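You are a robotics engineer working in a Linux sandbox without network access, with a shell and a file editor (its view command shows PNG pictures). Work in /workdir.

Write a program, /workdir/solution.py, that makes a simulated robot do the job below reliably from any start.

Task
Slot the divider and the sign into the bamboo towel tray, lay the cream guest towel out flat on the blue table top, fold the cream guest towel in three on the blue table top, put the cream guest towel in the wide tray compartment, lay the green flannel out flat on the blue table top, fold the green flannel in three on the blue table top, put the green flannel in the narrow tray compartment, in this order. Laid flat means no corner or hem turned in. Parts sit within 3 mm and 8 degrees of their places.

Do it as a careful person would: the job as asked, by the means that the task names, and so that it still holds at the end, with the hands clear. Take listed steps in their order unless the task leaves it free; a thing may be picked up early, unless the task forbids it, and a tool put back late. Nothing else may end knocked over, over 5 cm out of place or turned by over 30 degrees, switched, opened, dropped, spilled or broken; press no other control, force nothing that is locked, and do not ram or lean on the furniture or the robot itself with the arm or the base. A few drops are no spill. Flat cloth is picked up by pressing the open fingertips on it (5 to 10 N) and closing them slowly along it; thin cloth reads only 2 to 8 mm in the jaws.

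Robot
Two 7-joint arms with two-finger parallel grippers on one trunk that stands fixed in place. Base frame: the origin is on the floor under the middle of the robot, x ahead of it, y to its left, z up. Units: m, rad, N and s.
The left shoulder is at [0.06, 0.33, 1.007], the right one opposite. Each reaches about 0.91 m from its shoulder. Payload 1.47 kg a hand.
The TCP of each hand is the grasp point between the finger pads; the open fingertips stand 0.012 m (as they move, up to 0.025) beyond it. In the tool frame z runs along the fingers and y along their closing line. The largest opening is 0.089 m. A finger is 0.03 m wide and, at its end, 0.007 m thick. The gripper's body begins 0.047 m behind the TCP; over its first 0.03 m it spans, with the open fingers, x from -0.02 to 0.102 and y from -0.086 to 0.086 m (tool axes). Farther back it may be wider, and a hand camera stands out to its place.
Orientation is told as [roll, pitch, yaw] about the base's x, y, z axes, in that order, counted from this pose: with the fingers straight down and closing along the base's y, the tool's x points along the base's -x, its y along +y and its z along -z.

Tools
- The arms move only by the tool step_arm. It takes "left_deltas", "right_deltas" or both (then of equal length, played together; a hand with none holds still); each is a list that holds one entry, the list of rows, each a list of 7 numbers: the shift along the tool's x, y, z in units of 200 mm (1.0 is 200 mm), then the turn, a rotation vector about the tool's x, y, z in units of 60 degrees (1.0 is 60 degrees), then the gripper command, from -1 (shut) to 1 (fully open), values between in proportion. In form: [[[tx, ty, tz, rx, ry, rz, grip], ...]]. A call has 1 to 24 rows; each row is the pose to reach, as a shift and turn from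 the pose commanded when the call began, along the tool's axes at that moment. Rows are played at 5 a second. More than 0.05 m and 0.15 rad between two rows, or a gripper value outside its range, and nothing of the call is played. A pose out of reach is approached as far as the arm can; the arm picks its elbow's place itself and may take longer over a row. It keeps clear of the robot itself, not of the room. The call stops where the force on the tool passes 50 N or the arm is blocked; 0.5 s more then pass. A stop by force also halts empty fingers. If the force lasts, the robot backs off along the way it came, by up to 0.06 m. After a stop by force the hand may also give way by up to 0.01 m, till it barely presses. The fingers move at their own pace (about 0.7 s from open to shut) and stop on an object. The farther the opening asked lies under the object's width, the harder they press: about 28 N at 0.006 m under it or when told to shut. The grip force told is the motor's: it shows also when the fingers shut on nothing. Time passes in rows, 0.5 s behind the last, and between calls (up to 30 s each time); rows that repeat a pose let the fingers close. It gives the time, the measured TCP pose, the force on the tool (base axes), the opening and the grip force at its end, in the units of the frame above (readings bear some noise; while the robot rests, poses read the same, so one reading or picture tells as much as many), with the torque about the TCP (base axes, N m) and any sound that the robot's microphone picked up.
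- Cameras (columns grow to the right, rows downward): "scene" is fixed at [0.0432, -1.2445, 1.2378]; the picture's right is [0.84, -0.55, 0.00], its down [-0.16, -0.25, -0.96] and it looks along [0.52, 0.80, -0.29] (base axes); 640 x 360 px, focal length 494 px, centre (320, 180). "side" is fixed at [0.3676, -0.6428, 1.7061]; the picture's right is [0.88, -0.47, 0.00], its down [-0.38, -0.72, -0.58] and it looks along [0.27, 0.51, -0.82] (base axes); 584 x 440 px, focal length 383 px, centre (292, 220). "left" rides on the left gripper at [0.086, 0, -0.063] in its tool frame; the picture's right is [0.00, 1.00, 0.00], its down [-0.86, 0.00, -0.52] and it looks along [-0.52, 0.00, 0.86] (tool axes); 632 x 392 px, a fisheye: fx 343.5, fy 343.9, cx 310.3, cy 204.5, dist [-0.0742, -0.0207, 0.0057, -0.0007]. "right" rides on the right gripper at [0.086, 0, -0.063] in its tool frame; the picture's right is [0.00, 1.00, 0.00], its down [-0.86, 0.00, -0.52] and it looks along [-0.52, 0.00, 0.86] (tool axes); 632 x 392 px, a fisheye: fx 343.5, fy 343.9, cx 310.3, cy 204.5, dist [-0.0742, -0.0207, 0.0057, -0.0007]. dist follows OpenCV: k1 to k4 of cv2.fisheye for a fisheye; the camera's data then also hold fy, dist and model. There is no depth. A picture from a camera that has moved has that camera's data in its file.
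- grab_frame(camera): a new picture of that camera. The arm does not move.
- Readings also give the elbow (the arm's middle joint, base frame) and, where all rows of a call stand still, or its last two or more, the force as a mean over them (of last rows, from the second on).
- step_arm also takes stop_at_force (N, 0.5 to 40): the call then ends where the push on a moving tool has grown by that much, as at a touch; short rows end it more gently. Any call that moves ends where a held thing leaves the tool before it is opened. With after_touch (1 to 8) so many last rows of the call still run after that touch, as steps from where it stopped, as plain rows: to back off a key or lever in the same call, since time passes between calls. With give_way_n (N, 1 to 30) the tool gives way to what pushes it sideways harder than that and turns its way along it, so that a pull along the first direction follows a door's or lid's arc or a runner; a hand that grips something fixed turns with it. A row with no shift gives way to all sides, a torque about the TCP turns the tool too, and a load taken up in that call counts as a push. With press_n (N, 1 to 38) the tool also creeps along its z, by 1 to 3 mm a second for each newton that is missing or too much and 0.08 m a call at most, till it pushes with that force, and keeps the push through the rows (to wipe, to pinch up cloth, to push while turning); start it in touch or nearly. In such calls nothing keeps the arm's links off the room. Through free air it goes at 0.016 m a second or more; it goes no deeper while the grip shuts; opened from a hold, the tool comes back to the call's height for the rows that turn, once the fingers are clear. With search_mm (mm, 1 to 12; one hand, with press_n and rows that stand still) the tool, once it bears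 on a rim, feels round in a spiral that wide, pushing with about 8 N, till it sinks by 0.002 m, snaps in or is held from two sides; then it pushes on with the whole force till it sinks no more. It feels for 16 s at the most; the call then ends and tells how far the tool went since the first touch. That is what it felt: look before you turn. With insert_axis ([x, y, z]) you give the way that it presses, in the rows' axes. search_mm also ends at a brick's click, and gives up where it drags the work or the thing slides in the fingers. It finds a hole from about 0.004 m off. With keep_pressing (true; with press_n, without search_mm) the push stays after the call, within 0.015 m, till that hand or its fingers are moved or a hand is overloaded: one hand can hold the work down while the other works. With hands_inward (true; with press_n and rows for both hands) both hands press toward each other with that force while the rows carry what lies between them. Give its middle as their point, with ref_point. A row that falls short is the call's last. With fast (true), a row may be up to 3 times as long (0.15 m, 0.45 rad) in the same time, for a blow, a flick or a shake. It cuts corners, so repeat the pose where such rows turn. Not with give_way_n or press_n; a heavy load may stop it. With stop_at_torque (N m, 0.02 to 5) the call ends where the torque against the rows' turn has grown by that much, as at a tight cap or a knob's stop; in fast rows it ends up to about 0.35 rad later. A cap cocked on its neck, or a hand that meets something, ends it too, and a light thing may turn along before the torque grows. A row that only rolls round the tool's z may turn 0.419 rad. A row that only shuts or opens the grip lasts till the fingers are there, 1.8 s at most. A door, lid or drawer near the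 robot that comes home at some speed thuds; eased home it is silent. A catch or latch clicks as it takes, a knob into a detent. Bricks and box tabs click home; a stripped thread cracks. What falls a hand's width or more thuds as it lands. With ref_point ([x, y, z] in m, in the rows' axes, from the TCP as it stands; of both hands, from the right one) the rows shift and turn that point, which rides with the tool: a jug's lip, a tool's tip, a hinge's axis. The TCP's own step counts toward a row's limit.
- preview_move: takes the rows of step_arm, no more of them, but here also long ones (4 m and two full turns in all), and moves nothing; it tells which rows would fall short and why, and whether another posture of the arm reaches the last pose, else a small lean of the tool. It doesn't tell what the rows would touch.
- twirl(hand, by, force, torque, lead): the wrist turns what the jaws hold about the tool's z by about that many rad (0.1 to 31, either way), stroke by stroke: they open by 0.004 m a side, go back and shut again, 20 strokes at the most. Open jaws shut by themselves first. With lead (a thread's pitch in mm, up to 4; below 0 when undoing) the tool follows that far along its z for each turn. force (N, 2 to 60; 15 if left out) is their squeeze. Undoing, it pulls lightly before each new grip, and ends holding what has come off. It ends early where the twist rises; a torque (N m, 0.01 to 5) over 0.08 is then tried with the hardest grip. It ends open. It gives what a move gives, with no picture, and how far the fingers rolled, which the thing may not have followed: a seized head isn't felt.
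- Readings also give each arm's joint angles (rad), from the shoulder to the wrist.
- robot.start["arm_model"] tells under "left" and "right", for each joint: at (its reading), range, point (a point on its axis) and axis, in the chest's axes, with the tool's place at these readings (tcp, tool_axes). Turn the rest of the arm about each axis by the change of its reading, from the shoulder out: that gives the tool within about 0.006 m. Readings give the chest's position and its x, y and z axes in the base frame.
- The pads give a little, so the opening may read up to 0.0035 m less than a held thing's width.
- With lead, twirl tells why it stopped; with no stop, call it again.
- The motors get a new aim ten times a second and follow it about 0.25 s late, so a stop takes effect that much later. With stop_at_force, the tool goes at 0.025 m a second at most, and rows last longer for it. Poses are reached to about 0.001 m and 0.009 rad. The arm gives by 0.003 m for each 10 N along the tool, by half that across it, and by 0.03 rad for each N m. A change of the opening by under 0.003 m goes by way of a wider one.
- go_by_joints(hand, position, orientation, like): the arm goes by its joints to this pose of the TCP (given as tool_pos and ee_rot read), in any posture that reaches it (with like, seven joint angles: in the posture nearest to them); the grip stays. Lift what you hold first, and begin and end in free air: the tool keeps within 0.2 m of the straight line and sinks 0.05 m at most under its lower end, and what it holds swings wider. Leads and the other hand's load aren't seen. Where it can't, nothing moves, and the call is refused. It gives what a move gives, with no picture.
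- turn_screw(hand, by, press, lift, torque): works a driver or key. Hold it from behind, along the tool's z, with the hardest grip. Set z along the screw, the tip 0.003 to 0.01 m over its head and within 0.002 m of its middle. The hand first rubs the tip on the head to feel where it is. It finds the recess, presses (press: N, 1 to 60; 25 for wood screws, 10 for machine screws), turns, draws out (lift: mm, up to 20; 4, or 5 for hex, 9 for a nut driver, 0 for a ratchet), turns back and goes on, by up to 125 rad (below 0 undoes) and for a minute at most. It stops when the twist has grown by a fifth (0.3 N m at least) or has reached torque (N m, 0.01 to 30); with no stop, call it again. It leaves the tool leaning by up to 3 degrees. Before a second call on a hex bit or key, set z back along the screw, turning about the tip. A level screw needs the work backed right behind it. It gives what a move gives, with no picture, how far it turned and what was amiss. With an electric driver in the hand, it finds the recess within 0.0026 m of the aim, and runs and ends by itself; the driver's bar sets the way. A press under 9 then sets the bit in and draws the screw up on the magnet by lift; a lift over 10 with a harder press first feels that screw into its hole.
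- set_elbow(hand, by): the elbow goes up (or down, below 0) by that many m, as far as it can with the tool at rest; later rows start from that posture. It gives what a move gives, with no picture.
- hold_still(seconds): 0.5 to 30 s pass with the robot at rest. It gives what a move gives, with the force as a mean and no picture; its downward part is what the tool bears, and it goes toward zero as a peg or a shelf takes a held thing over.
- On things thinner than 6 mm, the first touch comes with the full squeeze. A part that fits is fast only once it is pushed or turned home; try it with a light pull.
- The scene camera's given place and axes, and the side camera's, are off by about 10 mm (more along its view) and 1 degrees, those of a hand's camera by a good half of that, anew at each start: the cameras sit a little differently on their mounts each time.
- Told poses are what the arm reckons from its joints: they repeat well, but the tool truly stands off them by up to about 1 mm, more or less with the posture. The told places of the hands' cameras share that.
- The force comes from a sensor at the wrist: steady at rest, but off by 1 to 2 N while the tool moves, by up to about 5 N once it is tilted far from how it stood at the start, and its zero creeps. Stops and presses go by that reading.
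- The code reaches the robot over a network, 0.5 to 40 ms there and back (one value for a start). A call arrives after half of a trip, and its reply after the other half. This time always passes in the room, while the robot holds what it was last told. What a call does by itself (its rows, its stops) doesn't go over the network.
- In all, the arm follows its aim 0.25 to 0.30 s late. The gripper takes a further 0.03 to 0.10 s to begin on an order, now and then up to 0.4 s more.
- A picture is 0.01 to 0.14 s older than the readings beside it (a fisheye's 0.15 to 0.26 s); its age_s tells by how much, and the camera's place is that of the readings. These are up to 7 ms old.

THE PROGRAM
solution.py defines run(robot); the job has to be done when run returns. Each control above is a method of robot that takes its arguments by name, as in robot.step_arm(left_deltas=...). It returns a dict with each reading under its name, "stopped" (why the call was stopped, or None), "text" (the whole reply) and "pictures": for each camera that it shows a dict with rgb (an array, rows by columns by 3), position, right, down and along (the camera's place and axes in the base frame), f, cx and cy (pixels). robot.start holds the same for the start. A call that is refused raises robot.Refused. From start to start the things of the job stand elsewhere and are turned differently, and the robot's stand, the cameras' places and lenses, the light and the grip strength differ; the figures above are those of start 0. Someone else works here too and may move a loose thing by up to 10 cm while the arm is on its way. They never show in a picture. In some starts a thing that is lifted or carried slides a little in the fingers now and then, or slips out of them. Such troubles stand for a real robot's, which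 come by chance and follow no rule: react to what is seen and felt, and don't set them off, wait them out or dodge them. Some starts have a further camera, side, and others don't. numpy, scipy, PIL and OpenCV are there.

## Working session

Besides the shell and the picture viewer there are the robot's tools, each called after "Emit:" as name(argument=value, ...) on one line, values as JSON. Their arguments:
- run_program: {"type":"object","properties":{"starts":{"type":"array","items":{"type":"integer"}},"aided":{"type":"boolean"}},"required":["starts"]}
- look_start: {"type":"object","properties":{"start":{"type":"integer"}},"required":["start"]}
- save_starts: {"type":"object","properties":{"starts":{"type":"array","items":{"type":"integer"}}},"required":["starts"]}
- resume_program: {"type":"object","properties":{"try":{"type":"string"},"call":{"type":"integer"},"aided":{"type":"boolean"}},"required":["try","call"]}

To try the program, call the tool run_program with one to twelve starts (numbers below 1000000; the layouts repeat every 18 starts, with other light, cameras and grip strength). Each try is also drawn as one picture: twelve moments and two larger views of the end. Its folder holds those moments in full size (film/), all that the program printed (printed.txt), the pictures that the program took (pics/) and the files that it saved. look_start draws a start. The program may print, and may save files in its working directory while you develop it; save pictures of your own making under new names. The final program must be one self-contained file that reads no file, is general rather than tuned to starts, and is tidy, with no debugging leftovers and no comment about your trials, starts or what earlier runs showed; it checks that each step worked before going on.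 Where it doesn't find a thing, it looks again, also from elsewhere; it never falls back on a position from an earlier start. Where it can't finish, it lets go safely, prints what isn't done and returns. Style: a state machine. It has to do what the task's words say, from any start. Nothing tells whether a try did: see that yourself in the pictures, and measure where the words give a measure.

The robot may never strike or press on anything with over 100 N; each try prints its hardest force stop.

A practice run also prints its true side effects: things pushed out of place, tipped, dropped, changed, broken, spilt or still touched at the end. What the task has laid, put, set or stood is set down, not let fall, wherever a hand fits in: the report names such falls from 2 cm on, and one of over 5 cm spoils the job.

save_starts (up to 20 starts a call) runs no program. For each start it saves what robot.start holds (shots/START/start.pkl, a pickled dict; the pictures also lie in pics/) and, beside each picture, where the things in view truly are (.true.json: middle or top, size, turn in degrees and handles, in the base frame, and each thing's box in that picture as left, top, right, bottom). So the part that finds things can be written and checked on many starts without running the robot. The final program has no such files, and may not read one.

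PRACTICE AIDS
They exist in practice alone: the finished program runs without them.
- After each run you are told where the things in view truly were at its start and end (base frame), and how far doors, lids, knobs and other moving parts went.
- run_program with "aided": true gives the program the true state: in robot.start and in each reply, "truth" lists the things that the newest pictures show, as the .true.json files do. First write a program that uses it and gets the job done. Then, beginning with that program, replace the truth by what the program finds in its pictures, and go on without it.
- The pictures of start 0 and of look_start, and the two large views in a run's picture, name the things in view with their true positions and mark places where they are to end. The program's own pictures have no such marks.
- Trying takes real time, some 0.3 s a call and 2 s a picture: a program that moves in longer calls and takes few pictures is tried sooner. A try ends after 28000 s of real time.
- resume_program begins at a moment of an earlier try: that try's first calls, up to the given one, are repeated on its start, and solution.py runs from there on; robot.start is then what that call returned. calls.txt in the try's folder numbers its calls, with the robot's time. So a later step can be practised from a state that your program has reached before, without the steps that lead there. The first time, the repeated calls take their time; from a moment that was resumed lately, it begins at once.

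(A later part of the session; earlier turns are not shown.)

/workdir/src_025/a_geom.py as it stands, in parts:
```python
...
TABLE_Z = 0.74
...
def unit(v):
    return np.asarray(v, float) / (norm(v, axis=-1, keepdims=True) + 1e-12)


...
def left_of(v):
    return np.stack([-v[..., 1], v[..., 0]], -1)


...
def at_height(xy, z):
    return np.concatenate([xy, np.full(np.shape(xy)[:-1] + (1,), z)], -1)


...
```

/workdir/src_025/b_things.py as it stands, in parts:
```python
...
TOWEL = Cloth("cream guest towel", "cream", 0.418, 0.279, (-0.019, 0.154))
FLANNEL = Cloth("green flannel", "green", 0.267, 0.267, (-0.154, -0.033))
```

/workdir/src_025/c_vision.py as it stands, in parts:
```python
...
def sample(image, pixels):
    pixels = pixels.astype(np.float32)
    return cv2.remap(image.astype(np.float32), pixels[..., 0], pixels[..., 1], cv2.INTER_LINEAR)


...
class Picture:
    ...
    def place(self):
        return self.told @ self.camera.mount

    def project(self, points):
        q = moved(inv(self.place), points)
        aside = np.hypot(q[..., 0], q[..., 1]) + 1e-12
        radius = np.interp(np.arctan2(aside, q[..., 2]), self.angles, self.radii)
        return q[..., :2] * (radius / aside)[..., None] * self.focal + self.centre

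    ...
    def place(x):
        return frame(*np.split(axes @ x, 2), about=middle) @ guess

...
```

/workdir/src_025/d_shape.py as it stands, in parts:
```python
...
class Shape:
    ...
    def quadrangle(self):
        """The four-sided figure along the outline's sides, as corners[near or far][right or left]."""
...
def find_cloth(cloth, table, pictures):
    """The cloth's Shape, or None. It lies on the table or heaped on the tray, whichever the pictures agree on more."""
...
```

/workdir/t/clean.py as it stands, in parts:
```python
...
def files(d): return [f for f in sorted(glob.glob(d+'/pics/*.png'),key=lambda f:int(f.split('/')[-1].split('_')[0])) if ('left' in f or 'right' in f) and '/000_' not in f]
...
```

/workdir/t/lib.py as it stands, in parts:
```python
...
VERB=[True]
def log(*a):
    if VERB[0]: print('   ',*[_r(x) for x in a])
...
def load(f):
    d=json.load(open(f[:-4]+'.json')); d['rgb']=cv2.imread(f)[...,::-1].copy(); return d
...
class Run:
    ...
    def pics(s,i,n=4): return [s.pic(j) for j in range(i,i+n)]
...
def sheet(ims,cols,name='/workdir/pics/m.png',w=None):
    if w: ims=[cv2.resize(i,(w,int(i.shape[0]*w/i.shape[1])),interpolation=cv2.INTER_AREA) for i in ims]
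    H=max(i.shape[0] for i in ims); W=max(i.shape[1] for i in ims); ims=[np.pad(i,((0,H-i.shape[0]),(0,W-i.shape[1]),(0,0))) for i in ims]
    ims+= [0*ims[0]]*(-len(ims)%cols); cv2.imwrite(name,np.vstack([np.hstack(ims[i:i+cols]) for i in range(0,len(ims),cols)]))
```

View /workdir/pics/m.png

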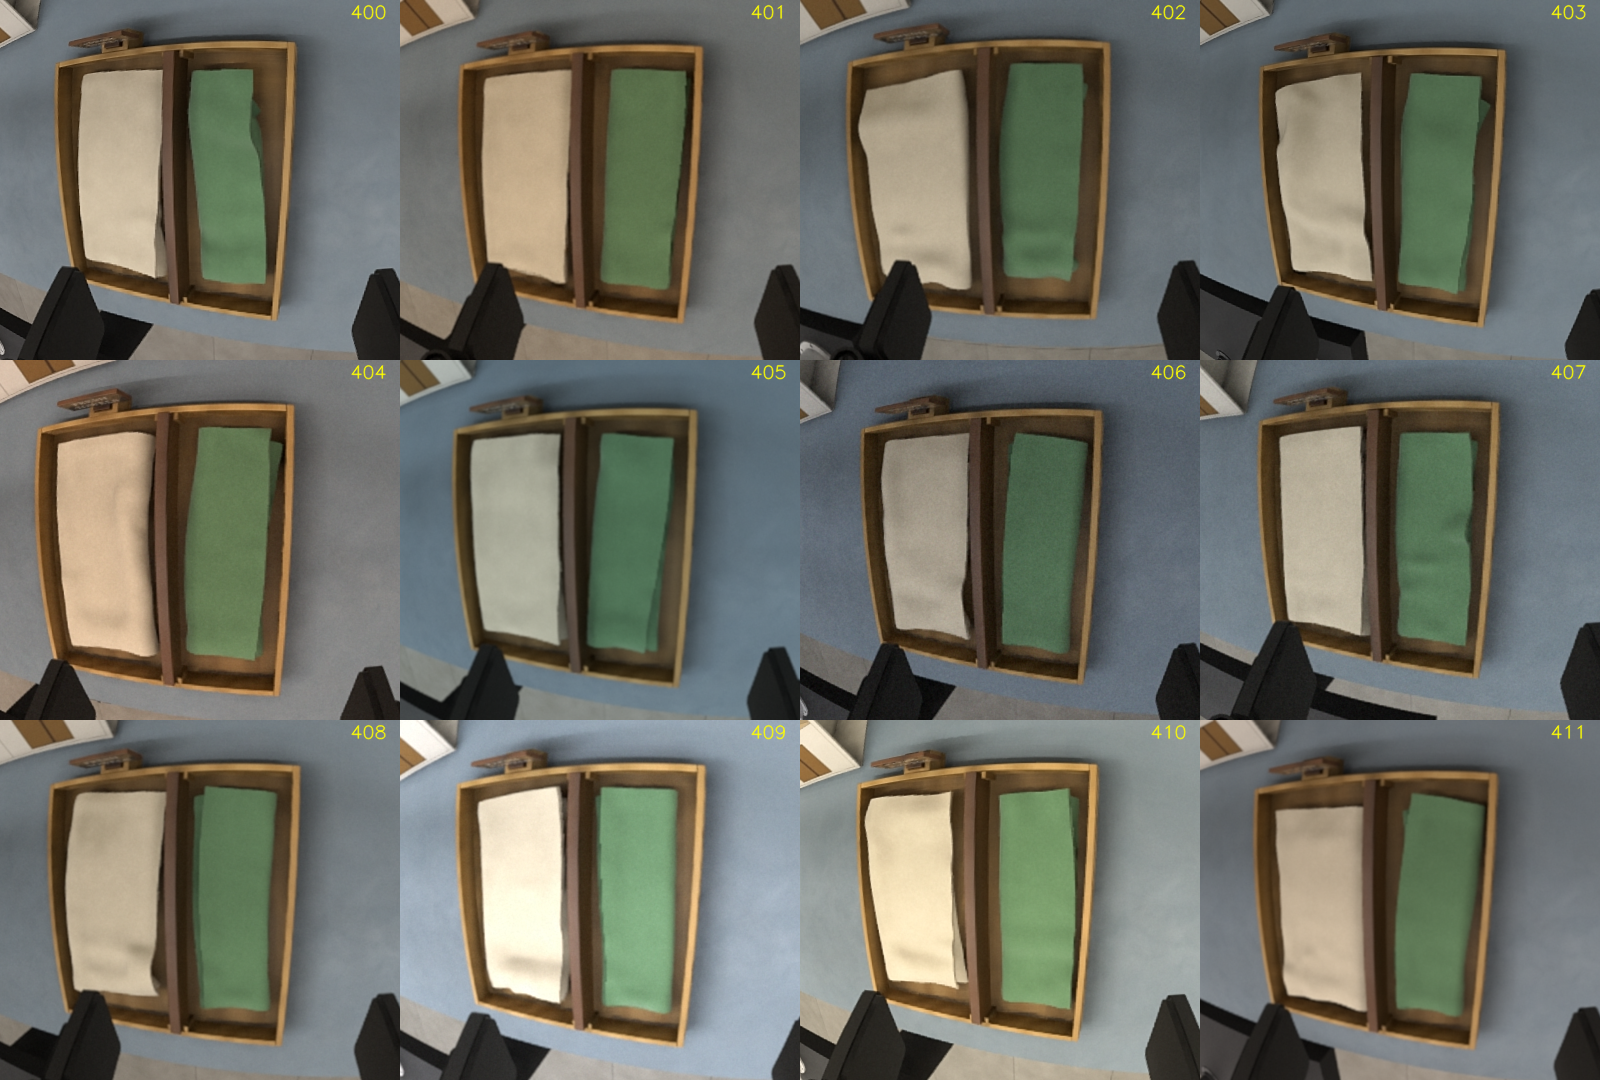

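```bash
cd /workdir && python3 - <<'E'
exec(open('/workdir/t/lib.py').read())
r=Run('025_start400'); o=r.k['obs']
ims=[cv2.imread(r.dir+'/o%02d.jpg'%n)[40:350,40:440] for n in (16,17,18)]
for i in range(o[16]['shot'],o[17]['shot']): ims.append(cv2.resize(cv2.imread(r.files[i])[:,63:569],(400,310)))
sheet(ims,4,'/workdir/pics/m2.png')
E
```

```text
(no output)
```

View /workdir/pics/m2.png

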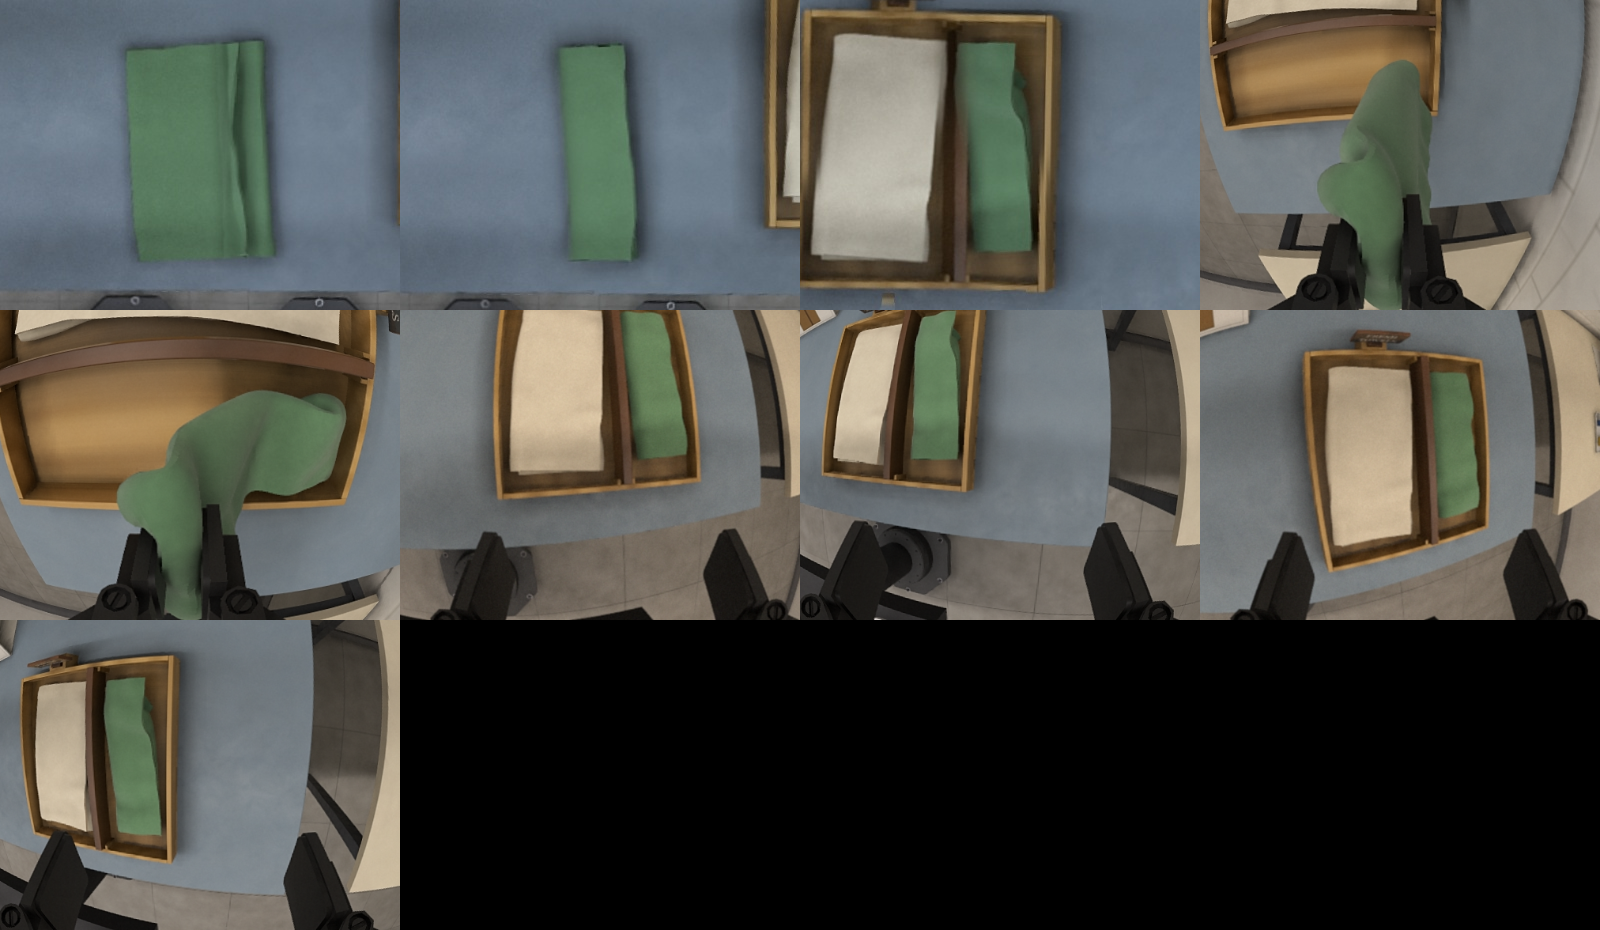

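```bash
cd /workdir; cat > t/crease0.py <<'E'
exec(open('/workdir/t/lib.py').read())
VERB[0]=False
from multiprocessing import Pool
def one(name):
    r=Run(name); out=[]; obs=r.k['obs']
    if os.path.exists(r.dir+'/log.txt'):
        for o,c in zip(obs,[float(l[8:].split()[2]) for l in open(r.dir+'/log.txt') if l[8:].startswith('OBS')]): o['cover']=c
    folds=None
    for n,o in enumerate(obs):
        c=o['cover']
        if c>.96: folds=0
        elif folds in (0,1) and .6<c<.75: folds=1
        elif folds==1 and .27<c<.4: folds=2
        else: folds=None; continue
        cl=TOWEL if o['name']=='cream' else FLANNEL; P=r.pics(o['shot']-4); s=find_cloth(cl,r.table,P)
        if folds==0: first=-1 if s.centre[1]>=0 else 1; continue
        side=first*(-1)**(folds-1); q=s.quadrangle(); near,far=q[:,(side+1)//2]; inward=-side*left_of(unit(far-near))
        pts=np.linspace(near,far,130)[:,None]+inward*np.arange(-0.01,0.16,0.001)[:,None]
        z=TABLE_Z+0.006+0.006*folds
        out.append(dict(name=name,n=n+1,cloth=o['name'],folds=folds,side=side,width=norm(q[:,1]-q[:,0],axis=1),truth=o.get('truth'),
            light=np.array([sample(p.tone[2],p.project(at_height(pts,z))) for p in P]),clear=np.array([sample(p.clear,p.project(at_height(pts,z))) for p in P])>0.99,
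            ahead=[(p.place[:2,3]-s.centre)@inward for p in P]))
    return out
names=[d.split('/')[-1] for p in ('019','021','022','024','025') for d in sorted(glob.glob(f'/workdir/runs/{p}_*'))]
with Pool(2) as p: res=sum(p.map(one,names,1),[])
pickle.dump(res,open('/workdir/t/crease.pkl','wb')); print(len(res))
E
time python3 t/crease0.py; python3 - <<'E'
import pickle,numpy as np,cv2
from scipy import ndimage
R=pickle.load(open('/workdir/t/crease.pkl','rb'))
for r in R:
    third=139 if r['cloth']=='cream' else 89
    L=ndimage.uniform_filter1d(r['light'],9,axis=1)[:,6:-6]
    dip=ndimage.grey_closing(L,size=(1,1,15))-L
    d=dip[:,:,10+12:10+third-28].max(2)
    r['s']=np.median(d.mean(0)); r['s2']=np.percentile(d.mean(0),85)
R.sort(key=lambda r:-r['s2'])
for r in R[:16]: print(r['name'],r['n'],r['cloth'],r['folds'],round(r['s'],3),round(r['s2'],3),r['width'].round(3))
print(np.percentile([r['s'] for r in R],[50,90,95]),np.percentile([r['s2'] for r in R],[50,90,95]))
ims=[]
for r in R[:16]:
    im=cv2.imread('/workdir/runs/%s/o%02d.jpg'%(r['name'],r['n']))[60:330,115:365].copy(); cv2.putText(im,'%s:%d %.2f %.2f'%(r['name'][-3:],r['n'],r['s'],r['s2']),(3,13),0,.5,(0,255,255),1,16); ims.append(im)
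cv2.imwrite('/workdir/pics/m.png',np.vstack([np.hstack(ims[i:i+6]) for i in range(0,12,6)]))
E
```

```text
260
025_start400 16 green 1 0.35 0.384 [0.172 0.173]
024_start214 29 green 2 0.211 0.285 [0.084 0.079]
024_start214 11 cream 2 0.243 0.282 [0.109 0.128]
021_start114 7 cream 1 0.227 0.252 [0.269 0.267]
025_start407 24 green 2 0.101 0.218 [0.091 0.096]
021_start129 9 cream 2 0.162 0.195 [0.124 0.13 ]
022_start202 16 green 2 0.037 0.155 [0.089 0.094]
019_start103 16 cream 1 0.007 0.104 [0.285 0.276]
021_start116 14 green 1 0.017 0.031 [0.179 0.176]
025_start408 15 green 1 0.014 0.024 [0.172 0.174]
024_start215 7 cream 1 0.015 0.023 [0.287 0.284]
019_start111 16 green 1 0.011 0.023 [0.177 0.177]
024_start214 22 cream 2 0.014 0.022 [0.133 0.127]
025_start403 17 green 2 0.015 0.022 [0.08  0.088]
022_start208 9 cream 2 0.014 0.022 [0.131 0.128]
025_start411 18 green 2 0.014 0.022 [0.081 0.084]
[0.00883209 0.01332591 0.01444748] [0.01210386 0.01860623 0.02196483]
real	0m43.343s
user	1m19.788s
sys	0m3.733s
```

View /workdir/pics/m.png

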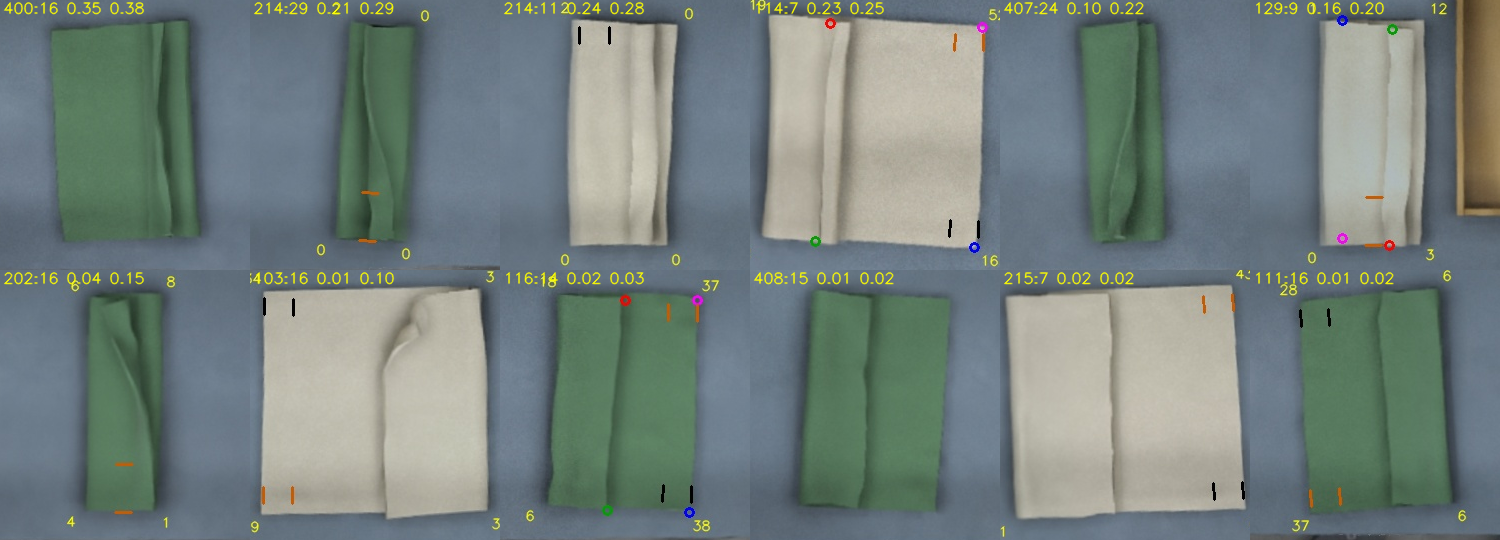

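```bash
cd /workdir && ls && wc -l src/* && cat src/g_cloth.py
```

```text
cl.sh
dev
final.sh
mk.sh
pics
runs
sh_log.sh
shots
solution.py
src
src_013
src_014
src_016
src_017
src_021
src_022
src_024
src_025
start0
t
x
  195 src/a_geom.py
   55 src/b_things.py
  305 src/c_vision.py
  109 src/d_shape.py
   41 src/dbg.py
  234 src/e_body.py
  282 src/f_parts.py
  350 src/g_cloth.py
  192 src/h_job.py
 1763 total
# ---------------------------------------------------------------- the cloths

PINCH_Z = TABLE_Z + 0.029      # the TCP's height when the fingers press on one layer


@dataclass
class Pinch:
    """The open hand's pose, the side whose finger stays still, and the way that the hem runs to the other hand."""
    pose: Pose
    inward: np.ndarray
    hem: np.ndarray = None

    def closing(self, pose, share):
        return pose.but(opening=self.pose.opening * (1 - share), shift=(*(self.inward * share * self.pose.opening / 2), 0))


class Pair:
    """Both hands' pinches of a cloth, and how they turn to hold it square before the robot."""

    def __init__(self, *pinches):
        self.pinches = dict(zip(HANDS, pinches))
        self.shut = {hand: pinch.closing(pinch.pose, 1) for hand, pinch in self.pinches.items()}
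        left, right = (self.shut[hand].p[:2] for hand in HANDS)
        self.middle, self.span = at_height((left + right) / 2, TABLE_Z + 0.12), norm(left - right) - 0.01
        self.slew = wrap(PI / 2 - heading(left - right))
        self.twist = {hand: self.slew + wrap(heading(SIDE[hand] * (right - left)) - heading(pinch.hem))
                      for hand, pinch in self.pinches.items()}

    def poses(self, middle, span, turned=1.0):
        half = span / 2 * vec(*along(PI / 2 - (1 - turned) * self.slew), 0)
        return {hand: wrist_free(hand, Pose(middle + SIDE[hand] * half, pose.yaw + turned * self.twist[hand], opening=0))
                for hand, pose in self.shut.items()}

    def rising(self, top):
        return [self.poses(self.middle + s * (top - self.middle), self.span, s) for s in np.linspace(0, 1, 6)]

    def ease(self, top, last):
        """From 0 to 1: how well the hands can lift the cloth to the top and lay it down to the last place."""
        opened_up = {hand: pinch.pose for hand, pinch in self.pinches.items()}
        if any(clearance(poses) < 0.02 for poses in (opened_up, self.shut, *self.rising(top))):
            return 0
        laid = self.poses(last, self.span)
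        return math.exp(-sum(2 * norm(pinch.pose.lean) + 2 * abs(pinch.pose.yaw + self.twist[hand] - laid[hand].yaw)
                             + abs(pinch.hem @ pinch.inward) for hand, pinch in self.pinches.items()))


class Folder:
    """Finds a cloth, lays it out, folds it and puts it into its compartment."""

    def __init__(self, scene, cloth, pictures):
        self.scene, self.body, self.cloth = scene, scene.body, cloth
        self.shape = find_cloth(cloth, scene.table, pictures)
        self.spot = self.shape and self.shape.centre
        self.diagonal = math.hypot(cloth.length, cloth.width)
        self.luck = np.random.default_rng(0)
        self.misses = []        # where pinches have missed since the cloth was last lifted

    def locate(self):
        scene = self.scene
        for variant in (0, 1, 0, 1):
            close = self.spot is not None
            pictures = scene.look_around(self.spot, height=0.42) if close else scene.look_all_over(variant)
            self.shape = find_cloth(self.cloth, scene.table, pictures)
            was, self.spot = self.spot, self.shape and self.shape.centre
            if self.shape and close and norm(self.spot - was) < 0.15:
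                for tip in self.shape.tips:
                    tip.merit *= 0.15 ** sum(norm(tip.point - xy) < 0.05 for xy in self.misses)
                show(self)  #DBG
                return pictures
        raise Setback(f"the {self.cloth.name} is not in sight")

    def plan_pinch(self, hand, xy, yaw, opening, inward=(0, 0), travel=0.0):
        """A pinch, or None. It leans as its reach needs, also after a travel inward, but so that both fingertips touch."""
        if xy[0] < self.scene.table.low[0] + 0.012 or norm(xy - SHOULDER[hand][:2]) < 0.24:
            return None
        upright = Pose((*xy, PINCH_Z), yaw, opening=opening)
        away = unit(xy - SHOULDER[hand][:2])
        pad = along(yaw) * np.sign(along(yaw) @ away)
        for lean in np.arange(0, 0.56, 0.05):
            pose = upright.but(lean=min(lean, 0.1) * away + max(0, lean - 0.1) * pad)
            ends = pose, pose.but(shift=(*(vec(*inward) * (travel + opening / 2)), 0.02))
            if all(overreach(hand, end) <= 0 and not self.scene.near_leaflet(end) for end in ends):
                return Pinch(pose, vec(*inward))
        return None

    def tip_pinches(self, hand, tip, toward):
        """The ways to pinch a tip, first those over the side that runs toward a point."""
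        sides = sorted(tip.sides, key=lambda side: -side @ (toward - tip.point))
        for side, other in (sides, sides[::-1]):
            inward = left_of(side) * np.sign(left_of(side) @ other)
            slant = np.clip((side @ other) / (inward @ other), -0.5, 1.2)
            xy = tip.point + 0.019 * inward + 0.02 * (1 + slant) * side
            if self.scene.over_tray(xy + np.outer((-0.02, 0.02), inward), 0.028).any():
                continue
            middle = mid_yaw(hand, xy)
            for turn in sorted((wrap(heading(way * side) - middle) for way in (1, -1)), key=abs):
                if abs(turn) < 2.6 and (pinch := self.plan_pinch(hand, xy, middle + turn, 0.038, inward)):
                    yield Pinch(pinch.pose, inward, sides[0])

    def middle_pinch(self, hands=HANDS):
        """A wide pinch well inside the cloth, and its hand. Near a wall of the tray, the jaws close along that wall."""
        outline = self.shape.outline[::5].astype(np.float32)
        points = grid(outline.min(0), outline.max(0), 0.01).reshape(-1, 2)
        depth = np.array([cv2.pointPolygonTest(outline, tuple(p), True) for p in points])
        room = np.minimum(depth, self.scene.to_wood(points).max(-1) - 0.04)
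        points, room = points[room > 0.005], room[room > 0.005]
        for xy in points[np.argsort(self.luck.normal(-room, 0.003))]:
            hand, to_wood = min(hands, key=lambda h: norm(xy - SHOULDER[h][:2])), self.scene.to_wood(xy)
            yaw = heading(xy - SHOULDER[hand][:2]) + SIDE[hand] * PI
            if to_wood.min() < 0.05:
                yaw = heading(self.scene.tray[:2, 0]) + SIDE[hand] * (PI / 2, PI)[to_wood.argmax()]
            if pinch := self.plan_pinch(hand, xy, yaw, 0.055):
                return hand, pinch
        raise Setback(f"the {self.cloth.name} is out of reach")

    def approach(self, pinches, height):
        waiting = {OTHER[hand]: aside(OTHER[hand], pinch.pose.p[1]) for hand, pinch in pinches.items()}
        self.body.hurry({**waiting, **{hand: pinch.pose.but(z=TABLE_Z + 0.16) for hand, pinch in pinches.items()}},
                        {**waiting, **{hand: pinch.pose.back(height) for hand, pinch in pinches.items()}})

    def pinch(self, pinches, height, force=7):
        """Feels down to the cloth from a height, presses the fingertips on it and closes them."""
        body = self.body
        show(self, {h: p.pose for h, p in pinches.items()})  #DBG
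        self.approach(pinches, height)
        body.play({hand: [body.aim[hand]] * int(height / 0.003 + 3) for hand in pinches}, press_n=force)
        shares = np.r_[0, 0, np.linspace(0, 1, 7), 1]
        body.play({hand: [pinch.closing(body.aim[hand], s) for s in shares] for hand, pinch in pinches.items()}, press_n=force)
        st(body, "pinch", pinches); log("joints", *[body.last[h + "_joint angles"] for h in HANDS])  #DBG
        missed = [pinch.pose.p[:2] for hand, pinch in pinches.items() if not body.holds(hand)]
        self.misses = self.misses + missed if missed else []
        if missed:
            raise Setback(f"a pinch missed the {self.cloth.name}")

    def release(self, hands, opening, away):
        body = self.body
        body.grip(hands, opening)
        body.move(*({hand: body.aim[hand].but(shift=(*away, z)) for hand in hands} for z in (0.035, 0.1)))

    def move_aside(self):
        """Slides the heap to the table's end, to make room."""
        body, table = self.body, self.scene.table
        hand, pinch = self.middle_pinch(["left"])
        self.pinch({hand: pinch}, 0.06)
        start = body.aim[hand]
        shift = vec(table.low[0] + 0.17 - self.spot[0], table.high[1] - 0.025 - self.shape.outline[:, 1].max())
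        self.spot = self.spot + shift
        body.go(hand, *(start.but(shift=(*(s * shift), z)) for s, z in ((0, 0.04), (1, 0.04), (1, 0.01))))
        self.release([hand], 0.07, (0, 0))

    def drag_out(self):
        """Lifts the cloth by one point until it hangs free, and draws it out along the table."""
        body, scene, shape = self.body, self.scene, self.shape
        choices = [(tip.merit * norm(tip.point - shape.centre) ** 3 * self.luck.lognormal(0.3 * SIDE[hand] - 2 * norm(pinch.pose.lean), 0.3),
                    hand, pinch) for tip in shape.tips for hand in HANDS for pinch in self.tip_pinches(hand, tip, shape.centre)]
        hand, pinch = max(choices, key=lambda choice: choice[0])[1:] if choices else self.middle_pinch()
        self.pinch({hand: pinch}, 0.04 if choices else 0.065)
        start, hang = body.aim[hand], self.diagonal - 0.025
        x, last = scene.table.low[0] + 0.21, scene.centred(hang) - hang / 2 + 0.04
        first = min(last + hang + 0.1, scene.room()[1], SHOULDER[hand][1] + 0.62)
        way = [start.but(z=TABLE_Z + 0.2), start.but(z=TABLE_Z + hang + 0.06, shift=(x - start.p[0], 0, 0))]
        way += [Pose((x, first + s * (last - first), PINCH_Z + 0.01 + hang * (1 - drop)), start.yaw, opening=0)
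                for s, drop in ((0, 0), (0.35, 0.17), (0.65, 0.5), (1, 1))]
        self.spot = vec(x, last + hang / 2)
        waiting = aside(OTHER[hand], min(last, start.p[1]) if hand == "left" else max(first, start.p[1]))
        body.move(*({hand: wrist_free(hand, pose), OTHER[hand]: waiting} for pose in way))
        st(body, "dragged", [hand])  #DBG
        self.release([hand], 0.035, (0, -0.01))

    def promise(self, a, b):
        """How likely it is that two tips are the ends of a hem, best of a long one."""
        cloth, distance = self.cloth, norm(a.point - b.point)
        if distance > cloth.length + 0.025:
            fit = 0.05
        elif distance > cloth.length - 0.06 and self.shape.straight_between(a, b):
            fit = 3
        else:
            fit = min(1, distance / cloth.width)
        return a.merit * b.merit * fit * (8 if a.on_diagonal != b.on_diagonal else 1)

    def spreading_places(self, span):
        """Where the middle between the hands is to be: for drawing the cloth taut, and at last on the table."""
        cloth, near = self.cloth, self.scene.table.low[0]
        return (vec(near + 0.24, self.scene.centred(cloth.length + 0.02), PINCH_Z + min(cloth.length, self.diagonal - 0.5 * span) + 0.03),
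                vec(max(near + 0.075, 0.31), self.scene.centred(span + 0.05), PINCH_Z + 0.009))

    def best_pair(self):
        """The most promising way to take the cloth by two tips: its score and the Pair, if there is one."""
        ranked = [(self.promise(a, b) * self.luck.lognormal(0, 0.3), a, b) for a, b in itertools.permutations(self.shape.tips, 2)
                  if norm(a.point - b.point) > 0.17 and unit(a.point - b.point)[1] > -0.15]
        best = (0, None)
        for promise, a, b in sorted(ranked, key=lambda choice: -choice[0]):
            if promise > best[0]:
                for pinches in itertools.product(self.tip_pinches("left", a, b.point), self.tip_pinches("right", b, a.point)):
                    pair = Pair(*pinches)
                    best = max(best, (promise * pair.ease(*self.spreading_places(pair.span)), pair), key=lambda choice: choice[0])
        log("pair", best[0])  #DBG
        return best

    def spread(self, pair):
        """Lifts the cloth by two tips, draws it taut between them, and lays it down toward the robot."""
        body, cloth = self.body, self.cloth
        self.pinch(pair.pinches, 0.025)
        top = self.spreading_places(pair.span)[0]
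        self.spot = top[:2] - (0.04, 0)
        body.move(*pair.rising(top), hold=4)
        span = self.draw_taut(pair, top)
        hang = cloth.width if span > 0.75 * cloth.length else cloth.length
        last = self.spreading_places(span)[1]
        first = vec(self.scene.leaflet_front(last[1] + vec(-span, span) / 2) - 0.045, last[1], PINCH_Z + hang - 0.01)
        body.move(pair.poses(first + (0, 0, 0.01), span), pair.poses(first, span), step=0.03, hold=3)
        # Where the table is not deep enough, the spare length goes into a pleat rather than into a turned hem.
        roomy = first[0] - last[0] > hang + 0.01
        way = ((0.35, 0.17), (0.6, 0.44), (0.85, 0.78), (1, 1)) if roomy else ((0.33, 0.17), (0.42, 0.35), (0.42, 0.85), (1, 1))
        body.move(*(pair.poses(first + (last - first) * (s, 0, drop), span) for s, drop in way), step=0.038)
        st(body, "laid")  #DBG
        self.release(HANDS, 0.03, (-0.02, 0))

    def draw_taut(self, pair, middle):
        """Parts the hands in small steps until the cloth pulls. Gives the span at which it is just straight."""
        def pull():
            return -sum(SIDE[hand] * self.body.last[hand + "_mean force"][1] for hand in HANDS) / 2

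        slack, span = pull(), pair.span
        F = []  #DBG
        while span < self.diagonal - 0.05:
            span += 0.018
            self.body.move(pair.poses(middle, span), hold=2)
            F.append(round(pull() - slack, 2))  #DBG
            if not all(self.body.holds(hand) for hand in HANDS):
                raise Setback(f"the {self.cloth.name} slipped from a hand")
            if pull() - slack > 0.6:
                break
        log("taut", pair.span, span, F)  #DBG
        return span - min(0.014, 0.004 + 0.004 * (pull() - slack))

    def folds_shown(self):
        """How many folds the cloth shows if it lies as a neat rectangle, else None."""
        cloth, shape = self.cloth, self.shape
        if shape.cover > 0.8:
            return 0 if self.is_laid_out(cover=0.965, slack=0.016, bite=0.011) else None
        folds = 1 if shape.cover > 0.52 else 2
        return folds if shape.is_rectangle(cloth.width, cloth.length * (3 - folds) / 3, 0.022, 0.022) else None

    def is_laid_out(self, cover, slack, bite):
        """Whether the cloth lies wholly on the table top and shows its full size, within these bounds."""
        return (self.shape.cover > cover and self.shape.outline[:, 0].min() > self.scene.table.low[0] + 0.012
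                and self.shape.is_rectangle(self.cloth.width, self.cloth.length, slack, bite))

    def fold(self, side, folds_before):
        """Lays a third of the cloth over, by the two corners on its left (side 1) or right (-1)."""
        body, cloth = self.body, self.cloth
        own = "left" if side > 0 else "right"
        near, far = self.shape.quadrangle()[:, (side + 1) // 2]
        hem = unit(far - near)
        inward = -side * left_of(hem)
        travel = cloth.length * 2 / 3 - 0.091 + 0.013 * folds_before
        pinches = {hand: self.plan_pinch(hand, corner + 0.02 * inward, nearest(heading(hem), SIDE[hand] * PI), 0.036, inward, travel)
                   for hand, corner in ((own, far - 0.022 * hem), (OTHER[own], near + 0.022 * hem))}
        if not all(pinches.values()):
            return self.slide(-side)
        self.pinch(pinches, 0.008)
        rise = 0.014 + 0.007 * folds_before
        body.play({hand: [pose.but(shift=(*(inward * travel * (1 - math.cos(a)) / 2), 0.39 * travel * math.sin(a) + rise * a / PI))
                          for a in np.linspace(0, PI, 15)[1:]] for hand, pose in body.aim.items()})
        st(body, "over")  #DBG
        self.release(HANDS, 0.03, 0.02 * inward)

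    def slide(self, side, distance=0.2):
        """Draws the cloth to its left (side 1) or right (-1) under the fingertips, as far as there is room."""
        body, corners = self.body, self.shape.quadrangle()
        edge = corners[:, (side + 1) // 2].mean(0)
        distance = min(distance, side * (self.scene.room()[(side + 1) // 2] - edge[1]))
        hand = "left" if side > 0 else "right"
        touch = self.plan_pinch(hand, edge - (0, side * 0.03), SIDE[hand] * PI / 2, 0.07)
        if touch is None or distance < 0.02:
            raise Setback(f"there is no way to slide the {self.cloth.name}")
        self.approach({hand: touch}, 0.015)
        way = np.r_[np.zeros(7), np.linspace(0, side * distance, 14)]
        body.play({hand: [body.aim[hand].but(shift=(0, y, 0)) for y in way]}, press_n=5)
        self.spot = self.spot + (0, side * distance)
        body.go(hand, body.aim[hand].but(shift=(0, 0, 0.1)))

    def near_end(self):
        """Where the folded cloth is taken, and the way from there to its far end."""
        near, far = self.shape.quadrangle().mean(1)
        return near + 0.03 * unit(far - near), unit(far - near)

    def stow(self):
        """Lifts the folded cloth by its near end, stands its far end in the compartment and lays it down."""
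        body, scene = self.body, self.scene
        hand = scene.hand_at_tray()
        xy, ahead = self.near_end()
        pinch = self.plan_pinch(hand, xy, heading(ahead) + SIDE[hand] * PI / 2, 0.06, ahead)
        if pinch is None:
            return self.slide(SIDE[hand])
        self.pinch({hand: pinch}, 0.06 if scene.over_tray(xy, 0.03) else 0.025, force=9)
        self.spot = None
        up = [body.aim[hand].but(shift=(self.cloth.width - 0.055) * vec(*(ahead * (1 - math.cos(a))), math.sin(a)))
              for a in np.linspace(0, 0.46 * PI, 13)[1:]]
        body.go(hand, *up, up[-1].but(shift=(0, 0, 0.08)))
        offset, play = 0, np.ptp(self.cloth.bay) / 2 - self.cloth.length / 6
        for attempts_left in (3, 2, 1, 0):
            above, *down, end = self.way_in(hand, offset)
            body.go(hand, above, step=0.025, hold=4)
            tray = scene.tray_in(scene.look(hand))
            peek(self, hand, "above")  #DBG
            if attempts_left and tray is not None and norm((tray - scene.tray)[:2, 3]) > 0.01:
                scene.tray = on_table(*tray[:2, 3], heading(tray[:2, 0]))
                continue
            body.go(hand, *down, step=0.022)
            miss = self.off_middle(scene.look(hand))
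            log("miss", miss); peek(self, hand, "half")  #DBG
            if abs(miss) < 0.7 * play or not attempts_left:
                break
            offset = np.clip(offset - miss, -0.04, 0.04)
            body.go(hand, *down[-2::-1], above)
        body.go(hand, end, step=0.03)
        st(body, "laid in", [hand])  #DBG
        self.spot = moved(scene.tray, (0, np.mean(self.cloth.bay), 0))[:2]
        body.go(hand, *(end.but(opening=0.05 * s, shift=-0.015 * s * scene.tray[:3, 0]) for s in (0.25, 0.5, 0.75, 1)))
        body.go(hand, body.aim[hand].but(shift=(0, 0, 0.1)))

    def way_in(self, hand, offset):
        """The hand's poses: over the compartment, on the way down till the cloth is half laid, and at the end."""
        far, hang = self.cloth.width / 2, self.cloth.width - 0.05
        way = ((far - 0.05, offset, hang + 0.065), (far - 0.04, offset, hang + 0.015), (far - 0.02, offset, hang - 0.01),
               (far - 0.55 * hang, 0.6 * offset, 0.52 * hang), (far - hang + 0.007, 0.3 * offset, 0))
        points = moved(self.scene.tray, np.add(way, (0, np.mean(self.cloth.bay), PINCH_Z - TABLE_Z + TRAY_FLOOR + 0.014)))
        return [Pose(point, heading(self.scene.tray[:2, 0]) + SIDE[hand] * PI / 2, opening=0) for point in points]

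    def off_middle(self, picture):
        """How far the far end of the half-laid cloth lies to the left of its compartment's middle."""
        cells = grid((0.085, -0.12), (0.14, 0.121), 0.002)
        points = moved(self.scene.tray, at_height(cells + (0, np.mean(self.cloth.bay)), 0.025))
        share = shown([picture], self.cloth.colour, points)[0]
        return (share * cells[..., 1]).sum() / (share.sum() + 1)

    def is_in_place(self, pictures):
        cloth, tray = self.cloth, self.scene.tray
        inside = grid((-TRAY_HALF_INSIDE, cloth.bay[0]), (TRAY_HALF_INSIDE, cloth.bay[1]), 0.004)
        covered = (shown(pictures, cloth.colour, moved(tray, at_height(inside, 0.02)))[0] > 0.4).sum() * 0.004 ** 2
        around = grid((-0.3, -0.3), (0.3, 0.3), 0.004)
        beyond = (abs(around - (0, np.mean(cloth.bay))) > (TRAY_HALF_INSIDE + 0.005, np.ptp(cloth.bay) / 2 + 0.005)).any(-1)
        at_rim = opened(shown(pictures, cloth.colour, moved(tray, at_height(around, TRAY_RIM)))[0] > 0.7, 1)
        spilt = ndimage.binary_propagation(at_rim & ~beyond, mask=at_rim)[beyond].sum() * 0.004 ** 2
        log("stowed", covered / (cloth.length * cloth.width / 3), spilt)  #DBG
        return covered > 0.8 * cloth.length * cloth.width / 3 and spilt < 0.0004
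```

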